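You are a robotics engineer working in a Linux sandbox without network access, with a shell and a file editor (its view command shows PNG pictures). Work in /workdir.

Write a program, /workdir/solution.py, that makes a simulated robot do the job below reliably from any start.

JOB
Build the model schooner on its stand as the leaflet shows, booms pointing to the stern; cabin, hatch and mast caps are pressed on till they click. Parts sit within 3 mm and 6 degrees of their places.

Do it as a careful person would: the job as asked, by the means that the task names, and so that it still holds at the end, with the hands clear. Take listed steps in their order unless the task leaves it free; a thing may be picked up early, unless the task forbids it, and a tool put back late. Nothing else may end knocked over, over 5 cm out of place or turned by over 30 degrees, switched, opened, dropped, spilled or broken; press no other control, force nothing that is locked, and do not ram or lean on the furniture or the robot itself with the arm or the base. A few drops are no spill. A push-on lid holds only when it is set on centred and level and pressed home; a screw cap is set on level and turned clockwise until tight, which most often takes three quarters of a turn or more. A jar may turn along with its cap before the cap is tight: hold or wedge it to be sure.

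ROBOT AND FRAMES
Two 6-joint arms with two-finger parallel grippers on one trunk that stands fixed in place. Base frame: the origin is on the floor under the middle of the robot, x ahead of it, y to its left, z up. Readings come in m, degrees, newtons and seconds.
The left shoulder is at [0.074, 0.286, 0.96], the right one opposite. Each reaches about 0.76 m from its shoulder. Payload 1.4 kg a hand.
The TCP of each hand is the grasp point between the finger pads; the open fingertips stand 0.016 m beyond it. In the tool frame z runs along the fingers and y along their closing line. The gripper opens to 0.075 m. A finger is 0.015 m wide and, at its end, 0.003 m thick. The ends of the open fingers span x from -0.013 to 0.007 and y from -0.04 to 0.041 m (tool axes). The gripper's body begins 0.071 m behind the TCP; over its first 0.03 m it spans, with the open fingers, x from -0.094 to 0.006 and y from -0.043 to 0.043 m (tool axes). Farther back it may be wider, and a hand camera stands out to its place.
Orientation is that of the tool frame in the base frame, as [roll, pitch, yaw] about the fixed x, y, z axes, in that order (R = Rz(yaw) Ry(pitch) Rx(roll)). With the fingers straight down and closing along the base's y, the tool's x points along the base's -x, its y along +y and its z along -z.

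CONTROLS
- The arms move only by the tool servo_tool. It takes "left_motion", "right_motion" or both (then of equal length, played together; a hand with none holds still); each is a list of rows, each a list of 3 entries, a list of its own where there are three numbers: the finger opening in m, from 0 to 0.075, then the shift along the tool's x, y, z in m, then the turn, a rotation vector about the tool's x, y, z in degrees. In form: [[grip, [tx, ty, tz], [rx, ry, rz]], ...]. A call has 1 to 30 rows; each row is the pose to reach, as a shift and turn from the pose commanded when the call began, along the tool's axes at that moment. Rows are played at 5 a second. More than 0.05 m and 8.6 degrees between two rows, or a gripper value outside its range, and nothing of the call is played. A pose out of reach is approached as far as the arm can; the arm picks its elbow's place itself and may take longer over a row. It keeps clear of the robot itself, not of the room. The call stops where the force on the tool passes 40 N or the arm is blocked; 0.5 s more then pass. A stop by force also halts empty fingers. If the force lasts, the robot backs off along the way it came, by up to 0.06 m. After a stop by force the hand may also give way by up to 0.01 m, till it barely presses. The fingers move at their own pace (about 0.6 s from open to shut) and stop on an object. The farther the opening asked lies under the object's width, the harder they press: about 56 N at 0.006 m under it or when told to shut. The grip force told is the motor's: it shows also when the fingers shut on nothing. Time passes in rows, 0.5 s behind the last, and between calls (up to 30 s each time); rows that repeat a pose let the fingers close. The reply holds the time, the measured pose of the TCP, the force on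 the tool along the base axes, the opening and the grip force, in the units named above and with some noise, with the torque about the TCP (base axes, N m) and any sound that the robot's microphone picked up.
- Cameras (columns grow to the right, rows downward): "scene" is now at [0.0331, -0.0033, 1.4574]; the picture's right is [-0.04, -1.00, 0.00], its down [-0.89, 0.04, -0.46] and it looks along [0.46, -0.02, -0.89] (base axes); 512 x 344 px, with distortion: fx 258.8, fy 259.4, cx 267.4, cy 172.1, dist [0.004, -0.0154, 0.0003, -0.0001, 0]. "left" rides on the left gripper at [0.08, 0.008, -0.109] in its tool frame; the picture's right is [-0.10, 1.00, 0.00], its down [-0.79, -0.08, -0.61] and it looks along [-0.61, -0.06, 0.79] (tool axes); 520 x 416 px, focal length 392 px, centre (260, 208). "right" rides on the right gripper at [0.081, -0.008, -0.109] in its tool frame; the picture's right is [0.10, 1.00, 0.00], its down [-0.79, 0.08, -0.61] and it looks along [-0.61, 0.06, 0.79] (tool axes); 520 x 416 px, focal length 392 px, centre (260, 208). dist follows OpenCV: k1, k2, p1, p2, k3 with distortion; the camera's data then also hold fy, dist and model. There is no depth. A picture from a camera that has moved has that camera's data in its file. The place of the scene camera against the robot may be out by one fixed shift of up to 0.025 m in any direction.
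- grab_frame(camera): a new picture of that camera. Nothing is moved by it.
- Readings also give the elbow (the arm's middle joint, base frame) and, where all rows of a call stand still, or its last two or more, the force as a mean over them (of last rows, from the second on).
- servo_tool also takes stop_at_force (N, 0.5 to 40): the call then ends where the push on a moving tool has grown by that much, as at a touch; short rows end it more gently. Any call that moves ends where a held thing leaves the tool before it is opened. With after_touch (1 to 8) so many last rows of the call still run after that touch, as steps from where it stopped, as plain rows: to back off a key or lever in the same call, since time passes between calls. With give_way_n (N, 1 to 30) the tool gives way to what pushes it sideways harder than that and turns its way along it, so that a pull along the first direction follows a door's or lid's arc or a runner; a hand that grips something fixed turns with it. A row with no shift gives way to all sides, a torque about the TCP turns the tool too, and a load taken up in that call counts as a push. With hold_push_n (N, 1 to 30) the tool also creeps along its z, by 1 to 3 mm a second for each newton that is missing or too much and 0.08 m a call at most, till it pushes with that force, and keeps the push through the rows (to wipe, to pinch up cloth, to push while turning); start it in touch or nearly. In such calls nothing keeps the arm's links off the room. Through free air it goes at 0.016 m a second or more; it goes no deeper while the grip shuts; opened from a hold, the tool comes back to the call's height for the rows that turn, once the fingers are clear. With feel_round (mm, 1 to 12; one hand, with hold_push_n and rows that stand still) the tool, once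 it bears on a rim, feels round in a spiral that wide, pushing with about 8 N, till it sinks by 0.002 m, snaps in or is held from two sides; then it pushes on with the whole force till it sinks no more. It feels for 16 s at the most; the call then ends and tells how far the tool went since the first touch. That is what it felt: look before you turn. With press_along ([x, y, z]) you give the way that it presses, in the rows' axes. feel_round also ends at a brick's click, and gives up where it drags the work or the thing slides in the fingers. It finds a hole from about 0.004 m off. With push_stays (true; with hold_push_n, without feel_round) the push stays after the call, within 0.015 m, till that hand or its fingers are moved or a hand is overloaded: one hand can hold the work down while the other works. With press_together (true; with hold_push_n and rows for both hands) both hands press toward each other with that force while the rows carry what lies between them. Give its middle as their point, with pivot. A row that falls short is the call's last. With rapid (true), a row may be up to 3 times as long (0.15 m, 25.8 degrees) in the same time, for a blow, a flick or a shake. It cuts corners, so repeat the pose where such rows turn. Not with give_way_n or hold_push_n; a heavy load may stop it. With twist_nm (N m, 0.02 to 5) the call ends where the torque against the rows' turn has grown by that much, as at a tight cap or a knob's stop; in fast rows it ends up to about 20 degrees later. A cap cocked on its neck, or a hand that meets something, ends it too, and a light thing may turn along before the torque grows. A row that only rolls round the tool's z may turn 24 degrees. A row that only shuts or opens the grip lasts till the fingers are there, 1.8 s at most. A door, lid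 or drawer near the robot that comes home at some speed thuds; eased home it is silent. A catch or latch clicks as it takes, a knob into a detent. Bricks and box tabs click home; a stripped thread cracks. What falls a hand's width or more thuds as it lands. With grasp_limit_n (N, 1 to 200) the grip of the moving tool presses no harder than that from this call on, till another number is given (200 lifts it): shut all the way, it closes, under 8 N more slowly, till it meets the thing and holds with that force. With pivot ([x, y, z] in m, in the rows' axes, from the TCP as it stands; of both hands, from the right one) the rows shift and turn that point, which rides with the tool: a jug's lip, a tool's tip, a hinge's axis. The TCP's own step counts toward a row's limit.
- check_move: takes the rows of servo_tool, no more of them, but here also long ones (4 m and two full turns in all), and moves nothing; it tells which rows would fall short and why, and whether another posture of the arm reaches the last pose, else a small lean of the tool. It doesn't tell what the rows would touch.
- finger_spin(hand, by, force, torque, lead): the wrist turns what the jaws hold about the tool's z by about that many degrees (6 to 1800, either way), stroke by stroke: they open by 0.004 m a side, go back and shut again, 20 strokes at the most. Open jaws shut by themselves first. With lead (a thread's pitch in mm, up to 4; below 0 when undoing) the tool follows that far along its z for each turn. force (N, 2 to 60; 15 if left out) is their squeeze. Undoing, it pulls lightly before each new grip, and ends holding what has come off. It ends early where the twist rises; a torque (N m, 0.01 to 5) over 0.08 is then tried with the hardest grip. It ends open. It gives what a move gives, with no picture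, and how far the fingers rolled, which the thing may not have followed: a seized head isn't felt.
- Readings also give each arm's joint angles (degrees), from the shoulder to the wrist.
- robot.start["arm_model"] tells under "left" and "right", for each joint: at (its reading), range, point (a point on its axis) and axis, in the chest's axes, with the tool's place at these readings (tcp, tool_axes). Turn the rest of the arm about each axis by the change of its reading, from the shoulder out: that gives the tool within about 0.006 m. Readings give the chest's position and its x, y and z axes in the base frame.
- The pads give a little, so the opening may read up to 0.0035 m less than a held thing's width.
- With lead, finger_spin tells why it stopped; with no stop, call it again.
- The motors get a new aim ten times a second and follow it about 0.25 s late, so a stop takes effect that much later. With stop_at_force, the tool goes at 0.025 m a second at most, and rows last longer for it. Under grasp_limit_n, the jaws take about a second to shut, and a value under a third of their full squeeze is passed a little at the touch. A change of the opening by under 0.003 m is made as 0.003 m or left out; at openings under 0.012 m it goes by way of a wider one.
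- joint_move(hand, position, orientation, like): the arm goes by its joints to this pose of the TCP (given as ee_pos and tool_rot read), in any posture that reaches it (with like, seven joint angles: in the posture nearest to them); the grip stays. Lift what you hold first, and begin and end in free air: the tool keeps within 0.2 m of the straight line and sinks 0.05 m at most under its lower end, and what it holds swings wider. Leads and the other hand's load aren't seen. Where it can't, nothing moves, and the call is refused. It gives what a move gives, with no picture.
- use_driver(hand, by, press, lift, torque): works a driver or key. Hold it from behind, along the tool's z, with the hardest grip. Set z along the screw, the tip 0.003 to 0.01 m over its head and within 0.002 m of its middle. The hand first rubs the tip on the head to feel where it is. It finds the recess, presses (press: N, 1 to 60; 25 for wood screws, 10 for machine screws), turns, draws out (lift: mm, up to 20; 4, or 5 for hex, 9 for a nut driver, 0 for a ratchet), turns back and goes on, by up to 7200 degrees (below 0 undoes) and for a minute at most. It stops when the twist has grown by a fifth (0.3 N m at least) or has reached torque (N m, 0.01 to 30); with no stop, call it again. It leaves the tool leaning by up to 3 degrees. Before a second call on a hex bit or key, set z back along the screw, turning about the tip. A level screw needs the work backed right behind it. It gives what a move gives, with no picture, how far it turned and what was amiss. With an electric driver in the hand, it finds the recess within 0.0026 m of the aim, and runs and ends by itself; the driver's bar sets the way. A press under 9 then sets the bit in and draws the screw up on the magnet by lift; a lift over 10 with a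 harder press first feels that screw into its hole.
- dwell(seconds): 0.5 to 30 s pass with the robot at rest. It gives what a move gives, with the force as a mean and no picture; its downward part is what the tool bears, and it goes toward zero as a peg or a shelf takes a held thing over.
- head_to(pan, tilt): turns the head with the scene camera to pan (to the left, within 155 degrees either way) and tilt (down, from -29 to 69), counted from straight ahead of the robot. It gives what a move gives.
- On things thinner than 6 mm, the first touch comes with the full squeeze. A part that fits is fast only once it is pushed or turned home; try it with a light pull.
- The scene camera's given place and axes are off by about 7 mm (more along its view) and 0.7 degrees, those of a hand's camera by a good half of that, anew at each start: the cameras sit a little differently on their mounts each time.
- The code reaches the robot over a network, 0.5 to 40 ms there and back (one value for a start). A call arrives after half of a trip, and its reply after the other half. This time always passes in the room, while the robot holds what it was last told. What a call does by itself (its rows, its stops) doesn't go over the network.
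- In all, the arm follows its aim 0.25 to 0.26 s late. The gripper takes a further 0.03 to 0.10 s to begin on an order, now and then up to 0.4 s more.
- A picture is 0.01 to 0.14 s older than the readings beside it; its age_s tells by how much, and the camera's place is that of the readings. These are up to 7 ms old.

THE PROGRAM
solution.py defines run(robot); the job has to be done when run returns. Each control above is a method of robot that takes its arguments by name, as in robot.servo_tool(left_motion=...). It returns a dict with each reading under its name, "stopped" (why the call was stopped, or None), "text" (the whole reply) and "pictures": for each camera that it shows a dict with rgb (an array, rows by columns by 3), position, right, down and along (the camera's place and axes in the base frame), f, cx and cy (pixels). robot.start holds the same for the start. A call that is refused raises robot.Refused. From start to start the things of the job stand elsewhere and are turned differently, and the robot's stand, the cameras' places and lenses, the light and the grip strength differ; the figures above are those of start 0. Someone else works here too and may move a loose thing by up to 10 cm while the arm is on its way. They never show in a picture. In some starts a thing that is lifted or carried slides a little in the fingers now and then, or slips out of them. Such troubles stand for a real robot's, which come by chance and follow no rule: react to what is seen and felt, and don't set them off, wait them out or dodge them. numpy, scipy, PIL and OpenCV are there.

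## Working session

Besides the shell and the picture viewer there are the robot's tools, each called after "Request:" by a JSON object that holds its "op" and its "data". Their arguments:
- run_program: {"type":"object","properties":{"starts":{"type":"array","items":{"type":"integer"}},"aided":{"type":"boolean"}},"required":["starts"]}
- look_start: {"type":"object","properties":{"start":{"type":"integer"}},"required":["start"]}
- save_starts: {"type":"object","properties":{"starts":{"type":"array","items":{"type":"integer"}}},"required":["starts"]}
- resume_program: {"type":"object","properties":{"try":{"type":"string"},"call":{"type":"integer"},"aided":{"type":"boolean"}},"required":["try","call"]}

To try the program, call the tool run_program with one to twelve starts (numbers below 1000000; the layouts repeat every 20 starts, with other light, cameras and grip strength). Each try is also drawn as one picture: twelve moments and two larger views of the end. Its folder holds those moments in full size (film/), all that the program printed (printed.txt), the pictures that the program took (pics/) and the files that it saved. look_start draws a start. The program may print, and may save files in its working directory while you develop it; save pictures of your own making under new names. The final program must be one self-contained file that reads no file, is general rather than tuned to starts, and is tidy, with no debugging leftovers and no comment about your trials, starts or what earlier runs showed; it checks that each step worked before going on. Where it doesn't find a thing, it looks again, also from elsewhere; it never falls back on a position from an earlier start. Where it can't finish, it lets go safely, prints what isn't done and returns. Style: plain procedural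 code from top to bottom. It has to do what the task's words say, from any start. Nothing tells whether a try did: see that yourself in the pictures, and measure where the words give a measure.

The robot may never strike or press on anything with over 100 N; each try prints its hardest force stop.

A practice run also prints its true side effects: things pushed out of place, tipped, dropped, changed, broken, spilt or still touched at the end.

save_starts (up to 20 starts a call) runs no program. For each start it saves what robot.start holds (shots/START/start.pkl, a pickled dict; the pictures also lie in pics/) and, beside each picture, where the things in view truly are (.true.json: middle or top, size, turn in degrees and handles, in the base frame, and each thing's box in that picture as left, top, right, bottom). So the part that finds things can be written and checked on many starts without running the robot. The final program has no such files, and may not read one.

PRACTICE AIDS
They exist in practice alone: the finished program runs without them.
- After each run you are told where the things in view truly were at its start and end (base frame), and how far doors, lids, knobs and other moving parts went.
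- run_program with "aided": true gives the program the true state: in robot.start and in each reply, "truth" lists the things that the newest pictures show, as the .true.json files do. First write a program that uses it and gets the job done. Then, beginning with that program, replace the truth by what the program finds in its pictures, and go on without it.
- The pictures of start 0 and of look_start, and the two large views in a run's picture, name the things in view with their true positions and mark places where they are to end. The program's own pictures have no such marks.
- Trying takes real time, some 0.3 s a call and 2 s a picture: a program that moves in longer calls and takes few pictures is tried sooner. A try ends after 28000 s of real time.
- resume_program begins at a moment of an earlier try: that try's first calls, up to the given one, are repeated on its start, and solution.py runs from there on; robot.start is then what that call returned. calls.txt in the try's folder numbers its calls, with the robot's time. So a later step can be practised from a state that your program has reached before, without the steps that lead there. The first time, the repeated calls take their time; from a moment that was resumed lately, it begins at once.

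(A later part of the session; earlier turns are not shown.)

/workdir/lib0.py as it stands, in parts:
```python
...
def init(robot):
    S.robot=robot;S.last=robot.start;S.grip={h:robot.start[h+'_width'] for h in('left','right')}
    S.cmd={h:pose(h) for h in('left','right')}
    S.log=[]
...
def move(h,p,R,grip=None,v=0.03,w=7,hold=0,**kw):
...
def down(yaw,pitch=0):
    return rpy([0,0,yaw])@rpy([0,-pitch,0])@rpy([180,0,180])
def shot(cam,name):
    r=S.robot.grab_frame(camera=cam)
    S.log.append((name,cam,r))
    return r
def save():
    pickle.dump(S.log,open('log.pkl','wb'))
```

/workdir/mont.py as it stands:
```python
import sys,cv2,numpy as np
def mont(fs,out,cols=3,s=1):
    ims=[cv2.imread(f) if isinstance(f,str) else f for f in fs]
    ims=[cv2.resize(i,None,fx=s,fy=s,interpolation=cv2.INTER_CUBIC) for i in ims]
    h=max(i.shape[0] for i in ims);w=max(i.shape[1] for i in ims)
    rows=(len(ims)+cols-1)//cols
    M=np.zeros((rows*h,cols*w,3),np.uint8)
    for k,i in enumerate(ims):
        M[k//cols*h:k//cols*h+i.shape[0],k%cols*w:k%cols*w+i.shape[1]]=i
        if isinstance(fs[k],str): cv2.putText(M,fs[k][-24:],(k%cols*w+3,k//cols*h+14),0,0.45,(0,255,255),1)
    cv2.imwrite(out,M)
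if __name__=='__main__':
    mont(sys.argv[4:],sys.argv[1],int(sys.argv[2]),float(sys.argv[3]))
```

View /workdir/v/a.png

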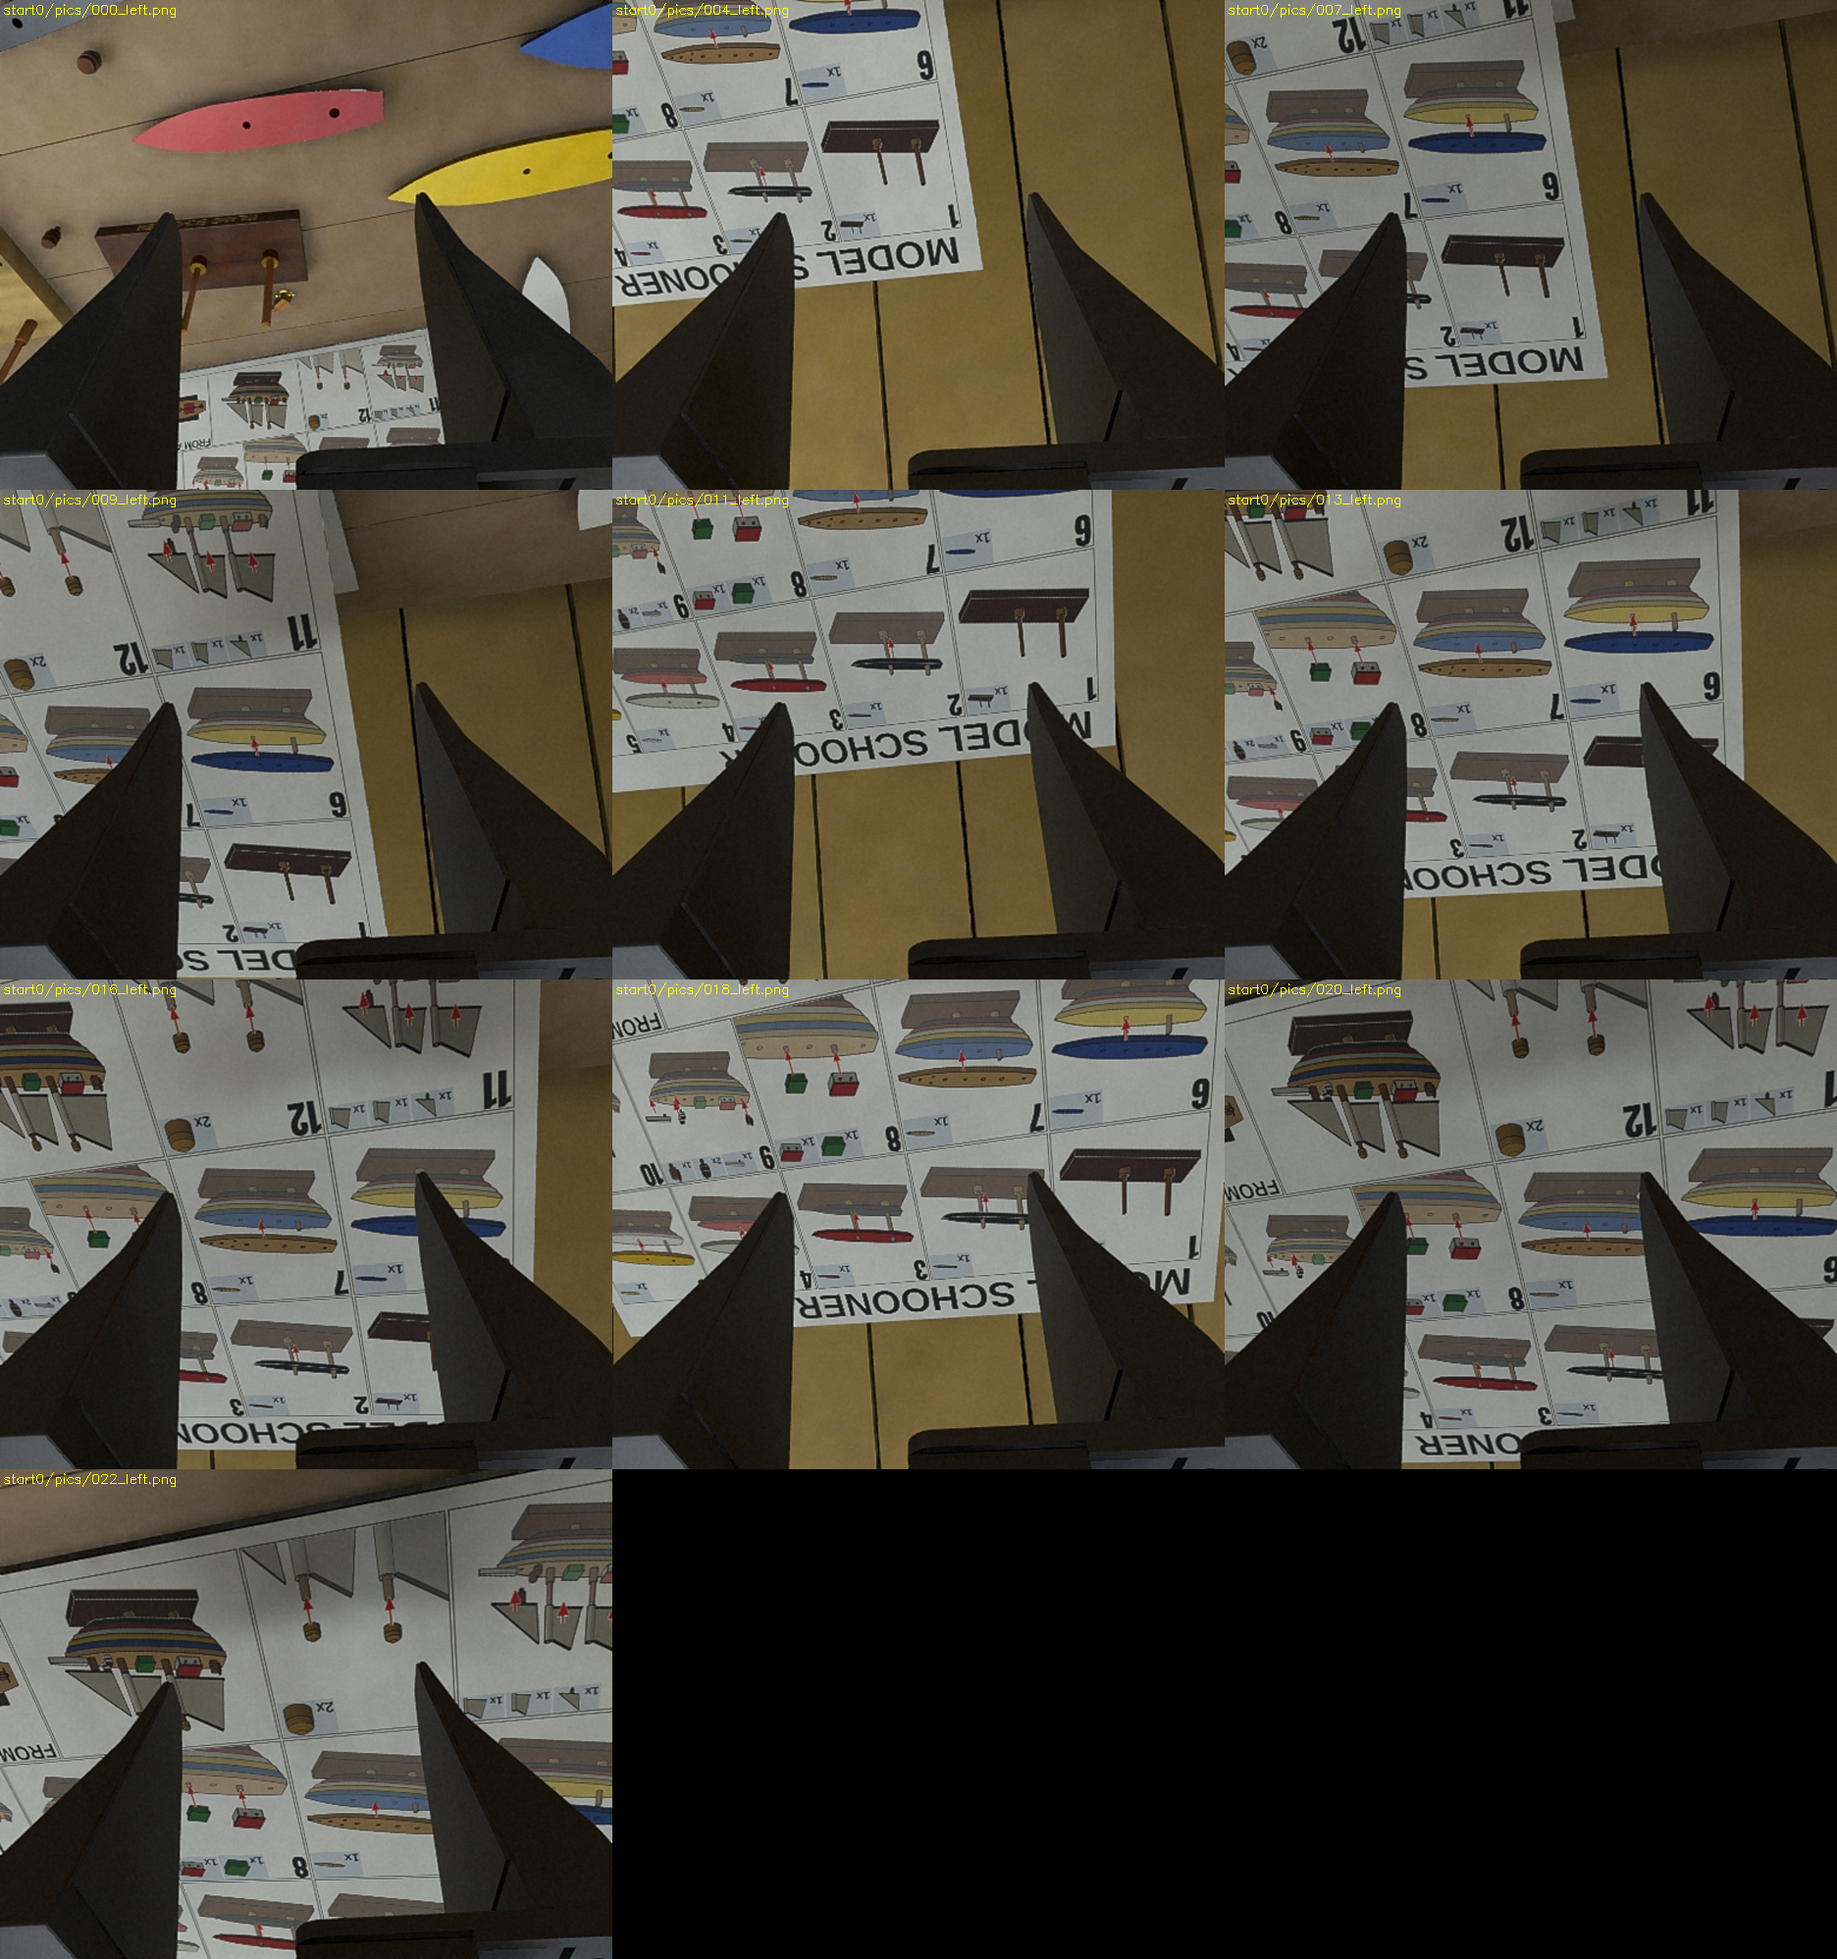

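View /workdir/runs/003_start0/film.png

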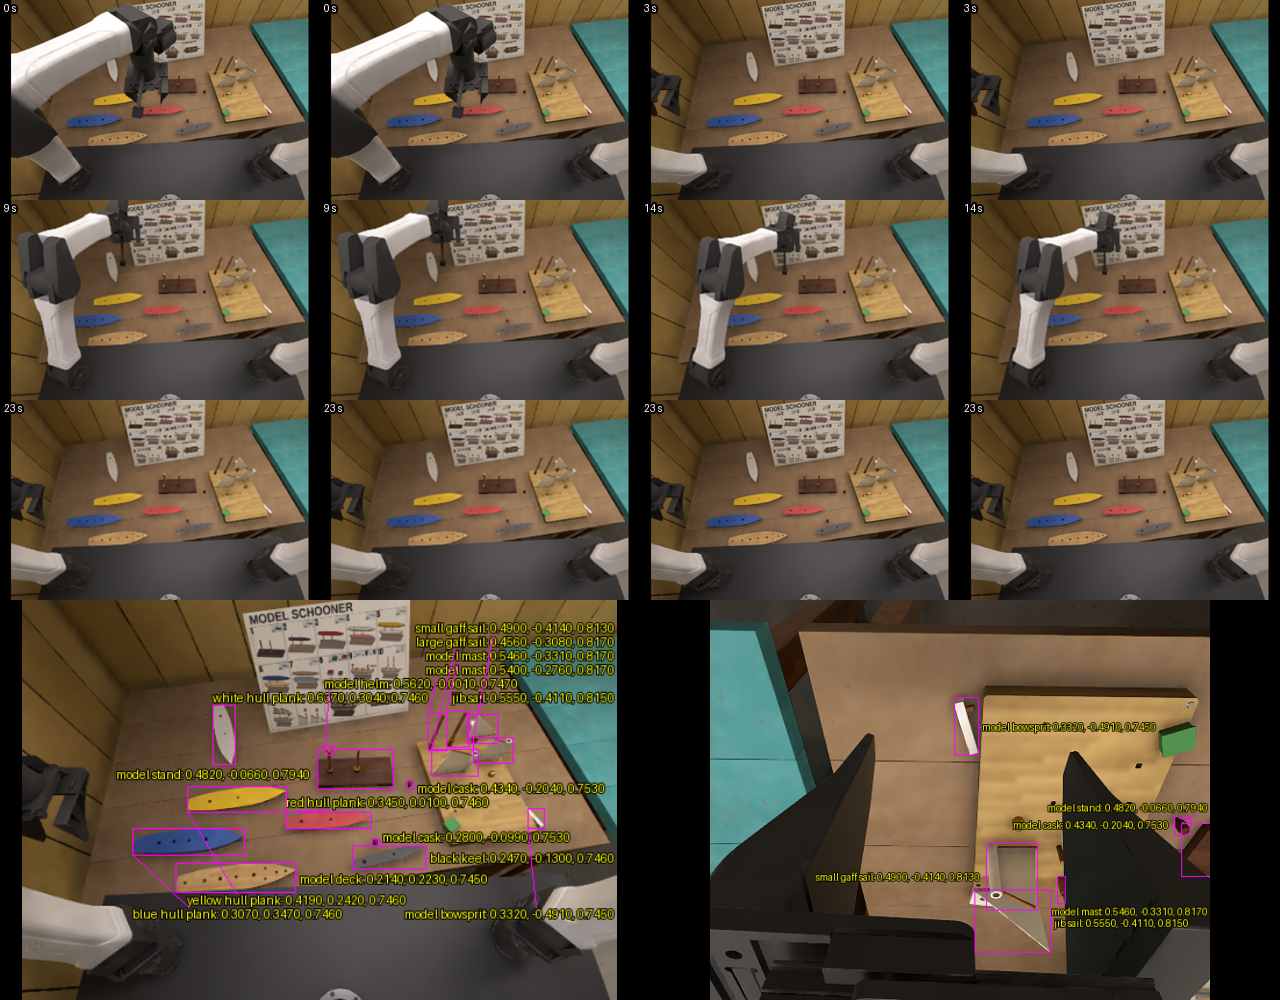

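```bash
cd /workdir; cat > exp.py <<'E'
def run(robot):
    init(robot)
    r=move('left',[0.25,0.45,1.0],down(0))
    move('right',[0.3,-0.3,1.05],down(0))
    move('right',[0.55,-0.15,1.02],down(0,30))
    for y,z,x in ((-0.15,0.96,0.66),(-0.10,0.88,0.64),(-0.10,0.83,0.62),(-0.17,0.83,0.63),(-0.04,0.83,0.62),(-0.04,0.92,0.62)):
        r=move('right',[x,y,z],down(5,40),hold=1)
        print(r['right_ee_pos'],r['right_tool_rot'],r['right_joint angles'],r['stopped'])
        shot('right','leaf')
    move('right',[0.55,-0.15,1.02],down(0,0))
    for x,y,z,p in ((0.3,-0.35,0.9,-10),(0.38,-0.35,0.95,-30),(0.46,-0.35,0.95,-30),(0.52,-0.35,0.95,-30),(0.45,-0.33,0.93,0),(0.3,-0.33,0.85,20)):
        r=move('right',[x,y,z],down(0,p),hold=1)
        print(r['right_ee_pos'],r['right_tool_rot'],r['right_joint angles'],r['stopped'])
        shot('right','tray')
    move('right',[0.2,-0.5,1.02],down(0,0))
    save()
E
cat lib0.py exp.py > solution.py
```

```text
(no output)
```

Request:
{"op": "run_program", "data": {"starts": [0], "aided": true}}

```text
start 0: the program ran to its end; ended at 28 s after 29 calls; force stops 1, the hardest at 40 N; side effects: none; picture: runs/004_start0/film.png
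truly, at the start (base frame, m): model stand middle [0.482, -0.066, 0.794], turned -91.0 degrees; black keel middle [0.247, -0.13, 0.746], turned -78.0 degrees; red hull plank middle [0.345, 0.01, 0.746], turned -89.0 degrees; white hull plank middle [0.637, 0.304, 0.746], turned -163.0 degrees; yellow hull plank middle [0.419, 0.242, 0.746], turned -84.0 degrees; blue hull plank middle [0.307, 0.347, 0.746], turned -88.0 degrees; model deck middle [0.214, 0.223, 0.745], turned -86.0 degrees; model helm middle [0.562, -0.001, 0.747], turned -89.0 degrees; model cask middle [0.434, -0.204, 0.753], turned 142.0 degrees; model cask middle [0.28, -0.099, 0.753], turned -119.0 degrees; model bowsprit middle [0.332, -0.491, 0.745], turned 22.0 degrees; jib sail middle [0.555, -0.411, 0.815], turned -84.0 degrees; model mast middle [0.54, -0.276, 0.817], turned -84.0 degrees; model mast middle [0.546, -0.331, 0.817], turned -84.0 degrees; large gaff sail middle [0.456, -0.308, 0.817], turned -85.0 degrees; small gaff sail middle [0.49, -0.414, 0.813], turned -84.0 degrees
truly, at the end (base frame, m): model stand middle [0.482, -0.066, 0.794], turned -91.0 degrees; black keel middle [0.247, -0.13, 0.746], turned -78.0 degrees; red hull plank middle [0.345, 0.01, 0.746], turned -89.0 degrees; white hull plank middle [0.637, 0.304, 0.746], turned -163.0 degrees; yellow hull plank middle [0.419, 0.242, 0.746], turned -84.0 degrees; blue hull plank middle [0.307, 0.347, 0.746], turned -88.0 degrees; model deck middle [0.214, 0.223, 0.745], turned -86.0 degrees; model helm middle [0.562, -0.001, 0.747], turned -89.0 degrees; model cask middle [0.434, -0.204, 0.753], turned 142.0 degrees; model cask middle [0.28, -0.099, 0.753], turned -119.0 degrees; model bowsprit middle [0.332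, -0.491, 0.745], turned 22.0 degrees; jib sail middle [0.555, -0.411, 0.815], turned -84.0 degrees; model mast middle [0.54, -0.276, 0.817], turned -84.0 degrees; model mast middle [0.546, -0.331, 0.818], turned -69.0 degrees; large gaff sail middle [0.396, -0.322, 0.78], turned -93.0 degrees; small gaff sail middle [0.506, -0.418, 0.813], turned -121.0 degrees
[0.6313, -0.2099, 0.9471] [-179.6, 40.0, -175.0] [9.7, 44.8, 0.0, 56.2, 39.1, 93.4, 3.6] None
[0.6175, -0.1616, 0.874] [-180.0, 41.0, -174.5] [15.3, 45.1, 0.0, 72.9, 21.5, 96.4, 7.4] None
[0.5988, -0.1615, 0.8225] [-179.9, 40.9, -174.6] [15.9, 45.4, 0.0, 84.7, 9.5, 97.0, 8.0] None
[0.6052, -0.2317, 0.8125] [-179.6, 39.7, -175.1] [7.6, 45.4, 0.0, 86.8, 8.1, 92.1, 2.1] None
[0.5956, -0.1007, 0.8196] [-180.0, 40.8, -174.5] [22.6, 49.4, 0.0, 77.8, 13.3, 101.1, 13.1] None
[0.593, -0.102, 0.8934] [-179.5, 39.3, -174.2] [22.6, 44.7, 0.0, 68.0, 29.4, 101.0, 13.1] None
[0.4094, -0.3345, 0.7822] [173.7, 17.2, -178.3] [-8.8, 27.3, 0.0, 119.0, 17.9, 80.7, -10.1] None
[0.4319, -0.3606, 0.832] [179.6, -9.2, -177.4] [-7.6, 48.2, 0.0, 72.7, 68.3, 91.2, -10.0] None
[0.4514, -0.3752, 0.8551] [-179.5, -17.8, -175.8] [-7.8, 64.5, 0.0, 40.0, 92.9, 94.1, -11.5] None
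[0.445, -0.3775, 0.8519] [-179.2, -18.2, -173.9] [-7.8, 61.9, 0.0, 45.9, 89.7, 95.1, -13.3] stopped in row 2 (right hand): the force on the tool passed its limit at 40 N (the readings are from after the stop); the commanded pose is now the measured one
[0.3874, -0.3625, 0.818] [-179.3, 11.7, -174.7] [-10.0, 22.0, 0.0, 116.1, 30.4, 87.6, -15.0] None
[0.3375, -0.3684, 0.7766] [179.7, 31.1, -175.2] [-17.8, 10.9, 0.0, 150.4, -10.2, 78.3, -19.6] None
```

```bash
cd /workdir; cat > rot.py <<'E'
import sys,cv2,numpy as np
from mont import mont
def prep(f):
    i=cv2.imread(f)[::-1,::-1].astype(np.float32)
    i=np.clip(i*230/np.percentile(i,99),0,255).astype(np.uint8)
    cv2.putText(i,f.split('/')[-1],(3,14),0,0.45,(0,255,255),1)
    return i
if __name__=='__main__':
    mont([prep(f) for f in sys.argv[4:]],sys.argv[1],int(sys.argv[2]),float(sys.argv[3]))
E
ls runs/004_start0/pics/*right.png; python3 rot.py v/a.png 2 1.8 $(ls runs/004_start0/pics/*right.png | sed -n '2p;3p;4p;6p')
```

```text
runs/004_start0/pics/000_right.png
runs/004_start0/pics/006_right.png
runs/004_start0/pics/009_right.png
runs/004_start0/pics/011_right.png
runs/004_start0/pics/013_right.png
runs/004_start0/pics/015_right.png
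runs/004_start0/pics/018_right.png
runs/004_start0/pics/021_right.png
runs/004_start0/pics/024_right.png
runs/004_start0/pics/026_right.png
runs/004_start0/pics/028_right.png
runs/004_start0/pics/030_right.png
runs/004_start0/pics/033_right.png
```

View /workdir/v/a.png

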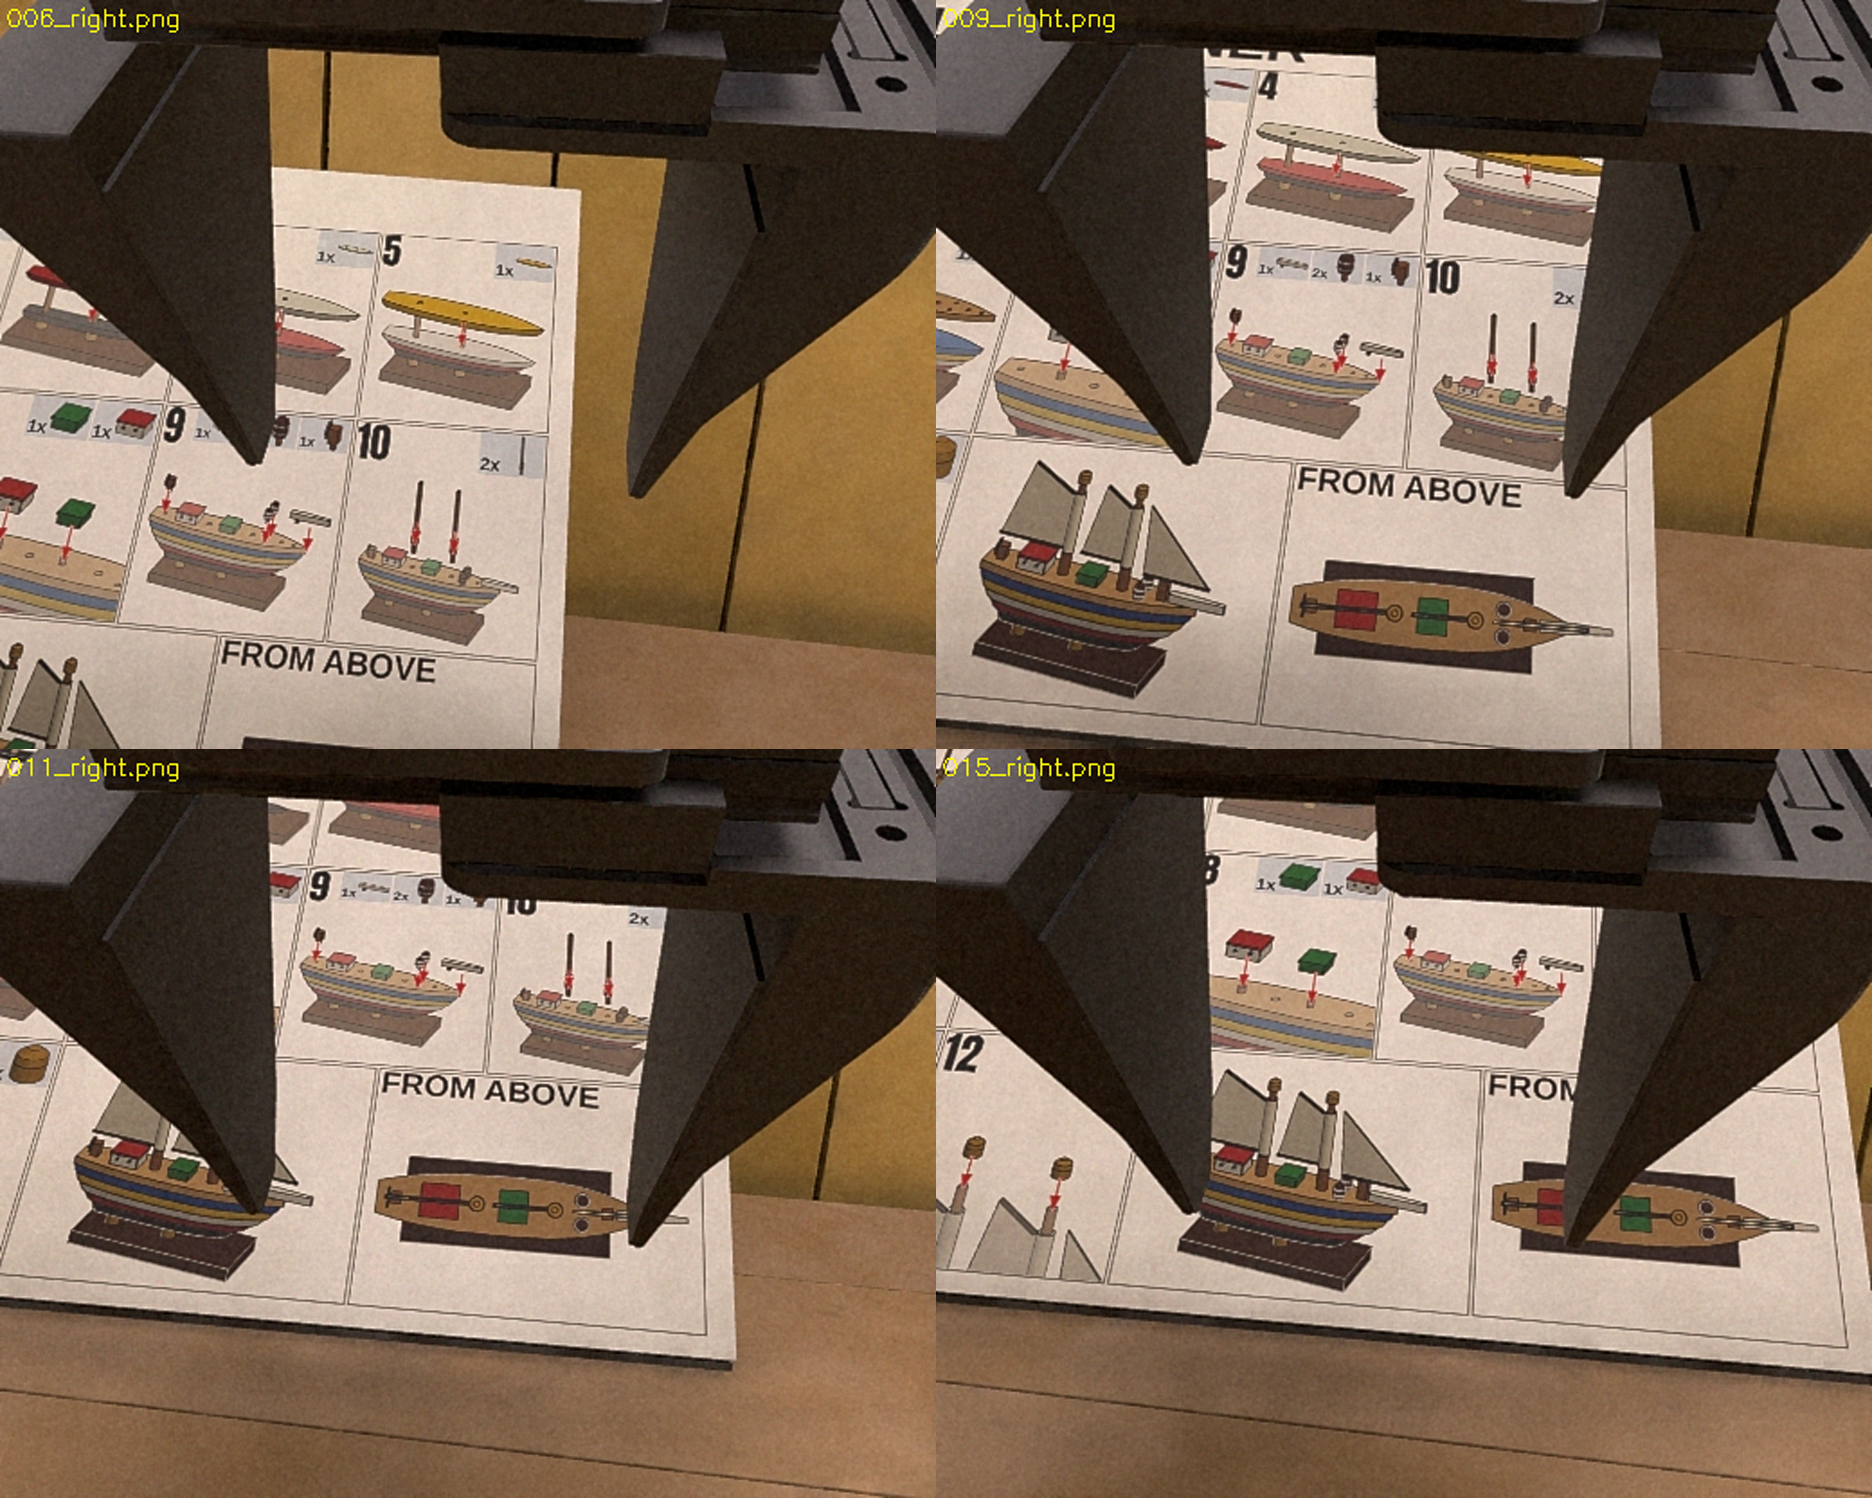

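```bash
cd /workdir; cat > kin_test.py <<'E'
import pickle,numpy as np
from scipy.spatial.transform import Rotation as Rot
np.set_printoptions(precision=4, suppress=True, linewidth=200)
for s in (0,1,5,9):
  d=pickle.load(open(f'shots/{s}/start.pkl','rb'))
  for h in('left','right'):
    m=d['arm_model'][h]
    P=np.array(m['point']);A=np.array(m['axis']);at=np.array(m['at']);T=np.eye(4);T[:3,:3]=np.array(m['tool_axes']).T;T[:3,3]=m['tcp']
    # bring to zero config with q5=90
    tgt=np.array([0,0,0,90,0,90,0.])
    M=np.eye(4);out=[]
    for j in range(7):
        if j==2: continue
        out.append((M[:3,:3]@P[j]+M[:3,3],M[:3,:3]@A[j]))
        R=Rot.from_rotvec(A[j]/np.linalg.norm(A[j])*(tgt[j]-at[j]),degrees=True).as_matrix()
        E=np.eye(4);E[:3,:3]=R;E[:3,3]=P[j]-R@P[j]
        M=M@E
    if s==0:
        for o in out: print(o)
        print((M@T)[:3])
    c=d['pictures'][h];Rt=Rot.from_euler('xyz',d[h+'_tool_rot'],degrees=True).as_matrix()
    print(s,h,(M@T)[:3,3],Rt.T@(c['position']-d[h+'_ee_pos']),Rt.T@c['right'],Rt.T@c['along'],c['f'],c['cx'],c['cy'],d['chest position'])
  c=d['pictures']['scene'];print({k:v for k,v in c.items() if k!='rgb'})
E
python3 kin_test.py
```

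```text
(array([ 0.06  ,  0.3   , -0.0409]), array([ 0.,  0., -1.]))
(array([ 0.08,  0.3 , -0.  ]), array([-0.0001,  1.    ,  0.    ]))
(array([0.08 , 0.3  , 0.264]), array([-0.0001,  1.    , -0.    ]))
(array([0.325 , 0.3   , 0.3239]), array([-0.0001,  1.    ,  0.    ]))
(array([0.399 , 0.3001, 0.3634]), array([0.0001, 0.    , 1.    ]))
(array([0.4343, 0.3001, 0.3239]), array([-1.    , -0.0001,  0.0001]))
[[-0.0001 -0.      1.      0.5653]
 [ 0.0001  1.      0.0001  0.3   ]
 [-1.      0.     -0.0001  0.2799]]
0 left [0.5653 0.3    0.2799] [ 0.0789  0.007  -0.1092] [-0.0973  0.9952 -0.0014] [-0.6097 -0.0585  0.7905] 392.5 260.0 208.0 [0.0, 0.0, 0.96]
(array([ 0.06  , -0.3   , -0.0409]), array([0., 0., 1.]))
(array([ 0.08  , -0.2999,  0.    ]), array([-0.0001,  1.    ,  0.    ]))
(array([ 0.08  , -0.2999,  0.264 ]), array([-0.0001,  1.    , -0.    ]))
(array([ 0.325 , -0.2999,  0.324 ]), array([-0.0001,  1.    , -0.    ]))
(array([ 0.399 , -0.3   ,  0.3635]), array([-0.0001, -0.    , -1.    ]))
(array([ 0.4343, -0.2999,  0.324 ]), array([ 1.    ,  0.0001, -0.0001]))
[[-0.0001 -0.0001  1.      0.5654]
 [-0.0001  1.      0.0001 -0.3   ]
 [-1.     -0.0001 -0.0001  0.2799]]
0 right [ 0.5654 -0.3     0.2799] [ 0.0792 -0.009  -0.1085] [0.0982 0.9951 0.0004] [-0.61    0.0599  0.7901] 392.5 260.0 208.0 [0.0, 0.0, 0.96]
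{'position': array([ 0.0331, -0.0033,  1.4574]), 'right': array([-0.0416, -0.9991,  0.    ]), 'down': array([-0.8857,  0.0369, -0.4627]), 'along': array([ 0.4623, -0.0193, -0.8865]), 'f': 258.8, 'cx': 267.4, 'cy': 172.1, 'fy': 259.4, 'dist': array([ 0.004 , -0.0154,  0.0003, -0.0001,  0.    ]), 'model': 'radial', 'age_s': 0.077}
1 left [0.5653 0.3001 0.2801] [ 0.0788  0.0071 -0.1092] [-0.0974  0.9952 -0.0006] [-0.6106 -0.0592  0.7897] 392.5 260.0 208.0 [0.0001, -0.0001, 0.96]
1 right [ 0.5653 -0.3     0.2801] [ 0.0783 -0.0088 -0.109 ] [ 0.0973  0.9953 -0.0003] [-0.6097  0.0598  0.7904] 392.5 260.0 208.0 [0.0001, -0.0001, 0.96]
{'position': array([ 0.0342, -0.0208,  1.4605]), 'right': array([-0.2515, -0.9678,  0.    ]), 'down': array([-0.8402,  0.2184, -0.4964]), 'along': array([ 0.4804, -0.1249, -0.8681]), 'f': 233.6, 'cx': 267.4, 'cy': 172.1, 'fy': 234.1, 'dist': array([ 0.004 , -0.0154,  0.0003, -0.0001,  0.    ]), 'model': 'radial', 'age_s': 0.04}
5 left [0.5654 0.3    0.28  ] [ 0.0787  0.007  -0.1093] [-0.0968  0.9953 -0.0006] [-0.6078 -0.0587  0.7919] 392.5 260.0 208.0 [0.0001, 0.0001, 0.96]
5 right [ 0.5653 -0.3     0.28  ] [ 0.0781 -0.0092 -0.1089] [ 0.0986  0.9951 -0.0011] [-0.6079  0.0611  0.7917] 392.5 260.0 208.0 [0.0001, 0.0001, 0.96]
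{'position': array([ 0.0534, -0.0016,  1.4781]), 'right': array([-0.0158, -0.9999,  0.    ]), 'down': array([-0.7567,  0.0119, -0.6537]), 'along': array([ 0.6536, -0.0103, -0.7568]), 'f': 222.0, 'cx': 267.4, 'cy': 172.1, 'fy': 222.4, 'dist': array([ 0.004 , -0.0154,  0.0003, -0.0001,  0.    ]), 'model': 'radial', 'age_s': 0.038}
9 left [0.5653 0.3    0.28  ] [ 0.0789  0.0071 -0.1092] [-0.097   0.9953 -0.0026] [-0.6114 -0.0576  0.7893] 392.5 260.0 208.0 [-0.0001, 0.0002, 0.9601]
9 right [ 0.5654 -0.3     0.28  ] [ 0.0794 -0.009  -0.1082] [ 0.0966  0.9953 -0.0015] [-0.6109  0.0606  0.7893] 392.5 260.0 208.0 [-0.0001, 0.0002, 0.9601]
{'position': array([0.0291, 0.0116, 1.455 ]), 'right': array([ 0.1526, -0.9883,  0.    ]), 'down': array([-0.8899, -0.1374, -0.4349]), 'along': array([ 0.4298,  0.0664, -0.9005]), 'f': 269.3, 'cx': 267.4, 'cy': 172.1, 'fy': 269.9, 'dist': array([ 0.004 , -0.0154,  0.0003, -0.0001,  0.    ]), 'model': 'radial', 'age_s': 0.032}
```

```bash
cd /workdir; cat > kin.py <<'E'
import numpy as np, cv2, pickle
from scipy.spatial.transform import Rotation as Rot
np.set_printoptions(precision=4, suppress=True, linewidth=200)
SIDE={'left':1.0,'right':-1.0}
R0=np.array([[0,0,1.],[0,1,0],[-1,0,0]])
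LO=np.radians([-148,-88,2,-88,-88,-118]);HI=np.radians([148,118,175,88,88,118])
def rx(a): c,s=np.cos(a),np.sin(a);return np.array([[1,0,0],[0,c,-s],[0,s,c]])
def ry(a): c,s=np.cos(a),np.sin(a);return np.array([[c,0,s],[0,1,0],[-s,0,c]])
def rz(a): c,s=np.cos(a),np.sin(a);return np.array([[c,-s,0],[s,c,0],[0,0,1]])
def rpy(a): return Rot.from_euler('xyz',a,degrees=True).as_matrix()
def joints(h,a):
    s=SIDE[h];return np.radians([-s*a[0],a[1],a[3],a[4],s*(a[5]-90),-s*a[6]])
def fk(h,q):
    A=rz(q[0]);t=q[1]+q[2]-np.pi/2
    w=np.array([.06,.3*SIDE[h],.96])+A@(np.array([.02,0,0])+ry(q[1])@[0,0,.264]+ry(t)@[.245,0,.06]+ry(t+q[3])@[.074,0,0])
    R=A@ry(t+q[3])@rz(q[4])@rx(q[5])@R0
    return w+R@[.044,0,.1664],R
def ik(h,p,R):
    w=np.asarray(p)-R@[.044,0,.1664]-[.06,.3*SIDE[h],.96]
    a=np.arctan2(w[1],w[0]);M=rz(-a)@R@R0.T
    th=np.arctan2(-M[2,0],M[0,0]);q4=np.arcsin(np.clip(M[1,0],-1,1));q5=np.arctan2(-M[1,2],M[1,1])
    r=np.hypot(w[0],w[1])-.02-.074*np.cos(th);z=w[2]+.074*np.sin(th)
    L=np.hypot(.245,.06);d=np.hypot(r,z);c=(d*d-.264**2-L*L)/(2*.264*L)
    if abs(c)>1: return None
    b=np.arccos(c);q1=np.arctan2(r,z)-np.arctan2(L*np.sin(b),.264+L*np.cos(b));q2=b+np.arctan2(.06,.245)
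    return np.array([a,q1,q2,th-(q1+q2-np.pi/2),q4,q5])
def margin(h,p,R):
    q=ik(h,p,R)
    if q is None: return -90
    return np.degrees(min((q-LO).min(),(HI-q).min(),q[2]-np.radians(25)))
E
cat > lib0.py <<'E'
class G: pass
S=G()
def pose(h,r=None):
    r=r or S.last
    return np.array(r[h+'_ee_pos']),rpy(r[h+'_tool_rot'])
def init(robot):
    S.robot=robot;S.last=robot.start;S.grip={h:robot.start[h+'_width'] for h in('left','right')}
    S.cmd={h:pose(h) for h in('left','right')}
    S.log=[]
def play(h,poses,grip=None,**kw):
    g=S.grip[h] if grip is None else grip
    while poses:
        p0,Rc=S.cmd[h];part,poses=poses[:30],poses[30:]
        rows=[[g,list(Rc.T@(p-p0)),list(Rot.from_matrix(Rc.T@R).as_rotvec(degrees=True))] for p,R in part]
        S.last=S.robot.servo_tool(**{h+'_motion':rows},**kw)
        S.cmd[h]=part[-1];S.grip[h]=g
        if S.last['stopped']:
            print('STOP',S.last['stopped']);S.cmd[h]=pose(h);break
    return S.last
def move(h,p,R,grip=None,v=0.03,w=6,hold=0,**kw):
    p=np.array(p,float)
    if margin(h,p,R)<2:
        print('unreachable',p,margin(h,p,R));return None
    qa=ik(h,*S.cmd[h]);qb=ik(h,p,R)
    for n in range(1,200):
        ps=[fk(h,qa+(qb-qa)*k/n) for k in range(n+1)]
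        if all(np.linalg.norm(a[0]-b[0])<v and Rot.from_matrix(a[1].T@b[1]).magnitude()<np.radians(w) for a,b in zip(ps,ps[1:])): break
    return play(h,ps[1:]+[ps[-1]]*hold,grip,**kw)
def down(yaw,pitch=0,roll=0):
    return rpy([0,0,yaw])@rpy([roll,-pitch,0])@rpy([180,0,180])
def shot(cam,name):
    r=S.robot.grab_frame(camera=cam)
    S.log.append(dict(name=name,cam=cam,pic=r['pictures'][cam],truth=r.get('truth'),state={k:v for k,v in S.last.items() if k not in('pictures','truth','text')},cmd=dict(S.cmd)))
    return r
def save():
    pickle.dump(S.log,open('log.pkl','wb'))
def aim(h,tgt,yaw,pitch,dist,off=0):
    # camera looks at tgt from dist; target seen above the fingertips in the picture
    R=down(yaw,pitch)
    a=np.radians(24+off)
    d=np.array([-np.sin(a),0,np.cos(a)])
    return np.array(tgt)-R@(np.array([.08,.008*SIDE[h],-.109])+d*dist),R
E
python3 - <<'E'
from kin import *
for s in range(3):
  d=pickle.load(open(f'shots/{s}/start.pkl','rb'))
  for h in SIDE:
    q=joints(h,d[h+'_joint angles']);p,R=fk(h,q)
    print(p-d[h+'_ee_pos'],Rot.from_matrix(R.T@rpy(d[h+'_tool_rot'])).as_rotvec(degrees=True),np.degrees(ik(h,p,R)-q))
E
cat > exp.py <<'E'
def run(robot):
    init(robot)
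    rng=np.random.default_rng(1)
    move('right',[0.2,-0.55,1.0],down(0))
    move('left',[0.25,0.5,1.0],down(0))
    shot('scene','s')
    h='left';n=0
    T=[(0.30,0.19),(0.41,0.2),(0.53,0.21),(0.36,0.2),(0.47,0.2),(0.6,0.22)]
    while n<45:
        t=T[rng.integers(len(T))]
        p,R=aim(h,[t[0],t[1]+rng.uniform(-.04,.04),.75],rng.uniform(-130,110),rng.uniform(-25,25),rng.uniform(.18,.33),5)
        R=R@rx(np.radians(rng.uniform(-15,15)))
        if margin(h,p,R)<4 or p[2]<0.81 or p[0]<0.22 or p[1]<0.03: continue
        if p[2]<0.9 and p[1]<0.1: continue
        n+=1
        r=move(h,p,R,hold=1)
        pm,Rm=pose(h)
        print(n,p,(pm-p)*1000,np.degrees(ik(h,pm,Rm)-ik(h,p,R)).round(2),r['left_force'])
        shot(h,'cal')
    save()
E
cat kin.py lib0.py exp.py > solution.py
```

```text
[-0.0003 -0.0002  0.0001] [ 0.0074 -0.0758  0.0008] [0. 0. 0. 0. 0. 0.]
[ 0.0001 -0.      0.0001] [-0.0678  0.0325 -0.001 ] [ 0. -0. -0.  0.  0.  0.]
[-0.     -0.0003 -0.0002] [-0.0468  0.0128 -0.0009] [-0. -0. -0.  0.  0.  0.]
[-0.0001 -0.      0.0001] [ 0.0062 -0.0075 -0.0001] [ 0. -0. -0.  0.  0.  0.]
[ 0.0001 -0.0001  0.0001] [-0.0386 -0.0015  0.1012] [ 0.  0.  0. -0.  0.  0.]
[-0.0001  0.0001  0.0001] [ 0.0075 -0.0211 -0.002 ] [ 0.  0.  0. -0.  0.  0.]
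```

Request:
{"op": "run_program", "data": {"starts": [1], "aided": true}}

```text
start 1: the program ran to its end; ended at 174 s after 96 calls; force stops 0; side effects: none; picture: runs/005_start1/film.png
truly, at the start (base frame, m): model stand middle [0.546, -0.09, 0.794], turned 80.0 degrees; black keel middle [0.296, -0.14, 0.746], turned 74.0 degrees; red hull plank middle [0.409, -0.214, 0.746], turned -96.0 degrees; white hull plank middle [0.66, 0.26, 0.746], turned -107.0 degrees; yellow hull plank middle [0.536, 0.208, 0.746], turned -86.0 degrees; blue hull plank middle [0.406, 0.2, 0.746], turned -93.0 degrees; model deck middle [0.301, 0.192, 0.745], turned -90.0 degrees; model helm middle [0.332, -0.299, 0.747], turned 44.0 degrees; model cask middle [0.285, -0.314, 0.747], turned 133.0 degrees; model cask middle [0.614, -0.35, 0.753], turned 40.0 degrees; model bowsprit middle [0.44, -0.599, 0.746], turned -114.0 degrees; jib sail middle [0.55, -0.496, 0.815], turned -92.0 degrees; model mast middle [0.555, -0.361, 0.817], turned -92.0 degrees; large gaff sail middle [0.464, -0.384, 0.817], turned -116.0 degrees; small gaff sail middle [0.486, -0.491, 0.813], turned -92.0 degrees; model cabin middle [0.289, -0.166, 0.761], turned -150.0 degrees
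truly, at the end (base frame, m): model stand middle [0.546, -0.09, 0.794], turned 80.0 degrees; black keel middle [0.296, -0.14, 0.746], turned 74.0 degrees; red hull plank middle [0.409, -0.214, 0.746], turned -96.0 degrees; white hull plank middle [0.66, 0.26, 0.746], turned -107.0 degrees; yellow hull plank middle [0.536, 0.208, 0.746], turned -86.0 degrees; blue hull plank middle [0.406, 0.2, 0.746], turned -93.0 degrees; model deck middle [0.301, 0.192, 0.745], turned -90.0 degrees; model helm middle [0.332, -0.299, 0.747], turned 44.0 degrees; model cask middle [0.285, -0.314, 0.747], turned 133.0 degrees; model cask middle [0.614, -0.35, 0.753], turned 40.0 degrees; model bowsprit middle [0.44, -0.599, 0.746], turned -114.0 degrees; jib sail middle [0.55, -0.496, 0.815], turned -92.0 degrees; model mast middle [0.555, -0.361, 0.817], turned -92.0 degrees; model mast middle [0.553, -0.416, 0.817], turned -92.0 degrees; large gaff sail middle [0.464, -0.384, 0.817], turned -116.0 degrees; small gaff sail middle [0.486, -0.491, 0.813], turned -92.0 degrees
3.0385] [ 0.27 -0.1  -0.77 -0.24  0.62  0.45] [0.1, -0.2, 1.9]
23 [0.2908 0.1642 0.8236] [6.4635 1.4338 0.2493] [ 1.12 -0.3   0.1  -1.13  0.18  1.07] [0.4, 0.6, 0.9]
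24 [0.3669 0.2397 0.8149] [ 3.8845  3.1386 -0.1742] [ 0.18  0.13 -0.62 -0.15  0.65  0.33] [-2.8, -1.6, 1.4]
25 [0.2888 0.2042 0.8402] [ 5.1257  2.0361 -3.1059] [ 1.06  0.71 -0.21 -1.04  0.03  0.31] [2.0, 0.1, -0.6]
26 [0.4123 0.2044 0.825 ] [2.5994 3.9123 1.2189] [ 0.42 -0.05 -0.08 -0.2   0.39  1.08] [-2.0, 1.3, 1.4]
27 [0.3873 0.2769 0.861 ] [ 2.8021  2.5844 -4.5964] [ 0.06  1.01 -0.3  -0.7   0.72 -0.23] [0.3, -0.8, -0.6]
28 [0.4274 0.1928 0.9215] [3.6504 4.4876 2.0411] [ 0.7  -0.51  0.16 -0.6   0.15  0.45] [-3.9, 0.9, -0.9]
29 [0.3684 0.2286 0.8149] [7.3592 3.2697 4.5407] [ 0.3  -0.16 -1.53  0.57  0.65  0.66] [0.5, 0.0, 1.6]
30 [0.3878 0.2348 0.9197] [ 4.9274  3.0941 -2.9481] [ 0.62  1.08 -0.79 -0.24  0.15  0.09] [5.0, 0.0, 1.9]
31 [0.5326 0.2036 0.8394] [1.8525 2.8351 4.2576] [ 0.08 -0.08 -1.11  0.89  0.78  0.65] [-3.8, 0.3, -1.1]
32 [0.4199 0.3264 0.884 ] [ 4.3245  2.5685 -1.4033] [ 0.09  0.97 -0.93 -0.11  0.52 -0.  ] [3.2, -0.4, 0.0]
33 [0.2783 0.2055 0.8672] [ 6.305   2.4519 -2.3782] [ 0.98  0.71 -0.21 -0.97  0.21  1.02] [1.9, -0.6, 0.0]
34 [0.343  0.2479 0.8258] [3.6639 4.051  0.8256] [ 0.49 -0.23 -0.06 -0.51  0.71 -0.18] [-2.4, -0.3, 0.3]
35 [0.4009 0.2174 0.8482] [4.0742 3.0163 1.1619] [ 0.58 -0.2  -0.05 -0.53  0.19  0.43] [-1.6, 0.8, 0.1]
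36 [0.4082 0.2237 0.8633] [3.4408 4.0087 1.9232] [ 0.33 -0.41 -0.23 -0.36  0.65  0.59] [-4.9, -0.2, 0.1]
37 [0.439  0.2251 0.8209] [ 4.1467  5.3199 -3.427 ] [ 0.91  1.1  -0.93  0.04 -0.05  0.19] [-1.5, 1.1, -1.3]
38 [0.3615 0.183  0.8133] [6.0788 5.1379 1.1938] [ 0.7  -0.09 -0.59 -0.18  0.71  0.72] [-1.5, 1.1, 0.6]
39 [0.4655 0.2611 0.8275] [ 3.816   3.1626 -3.3503] [ 0.32  1.32 -1.25  0.37  0.41  0.01] [2.2, -0.6, -0.6]
40 [0.2743 0.2225 0.9338] [ 2.4063  3.278  -4.1082] [ 0.78  0.65  0.25 -0.68  0.28  0.08] [-0.6, 0.3, -2.5]
41 [0.4462 0.2408 0.8213] [4.158  3.5598 3.7577] [ 0.38 -0.19 -0.56  0.15  0.54  0.24] [-1.0, 0.2, 0.0]
42 [0.3623 0.1961 0.9427] [ 1.6796  3.8656 -6.223 ] [ 0.7   0.84  0.44 -0.7   0.14 -0.14] [-0.2, 0.2, -2.1]
43 [0.5077 0.1496 0.8549] [3.4307 3.8457 4.5114] [ 0.28  0.02 -1.24  0.69  0.65  0.57] [-2.7, -0.1, 0.9]
44 [0.4121 0.2052 0.9049] [ 6.7688  3.4482 -4.1993] [ 0.65  1.24 -1.08 -0.43  0.33 -0.15] [3.4, 0.2, -0.5]
45 [0.3082 0.1953 0.8138] [ 4.2856  3.2077 -3.1063] [ 0.26  0.99 -0.85 -0.24  0.87  0.73] [2.0, -0.1, -1.5]
```

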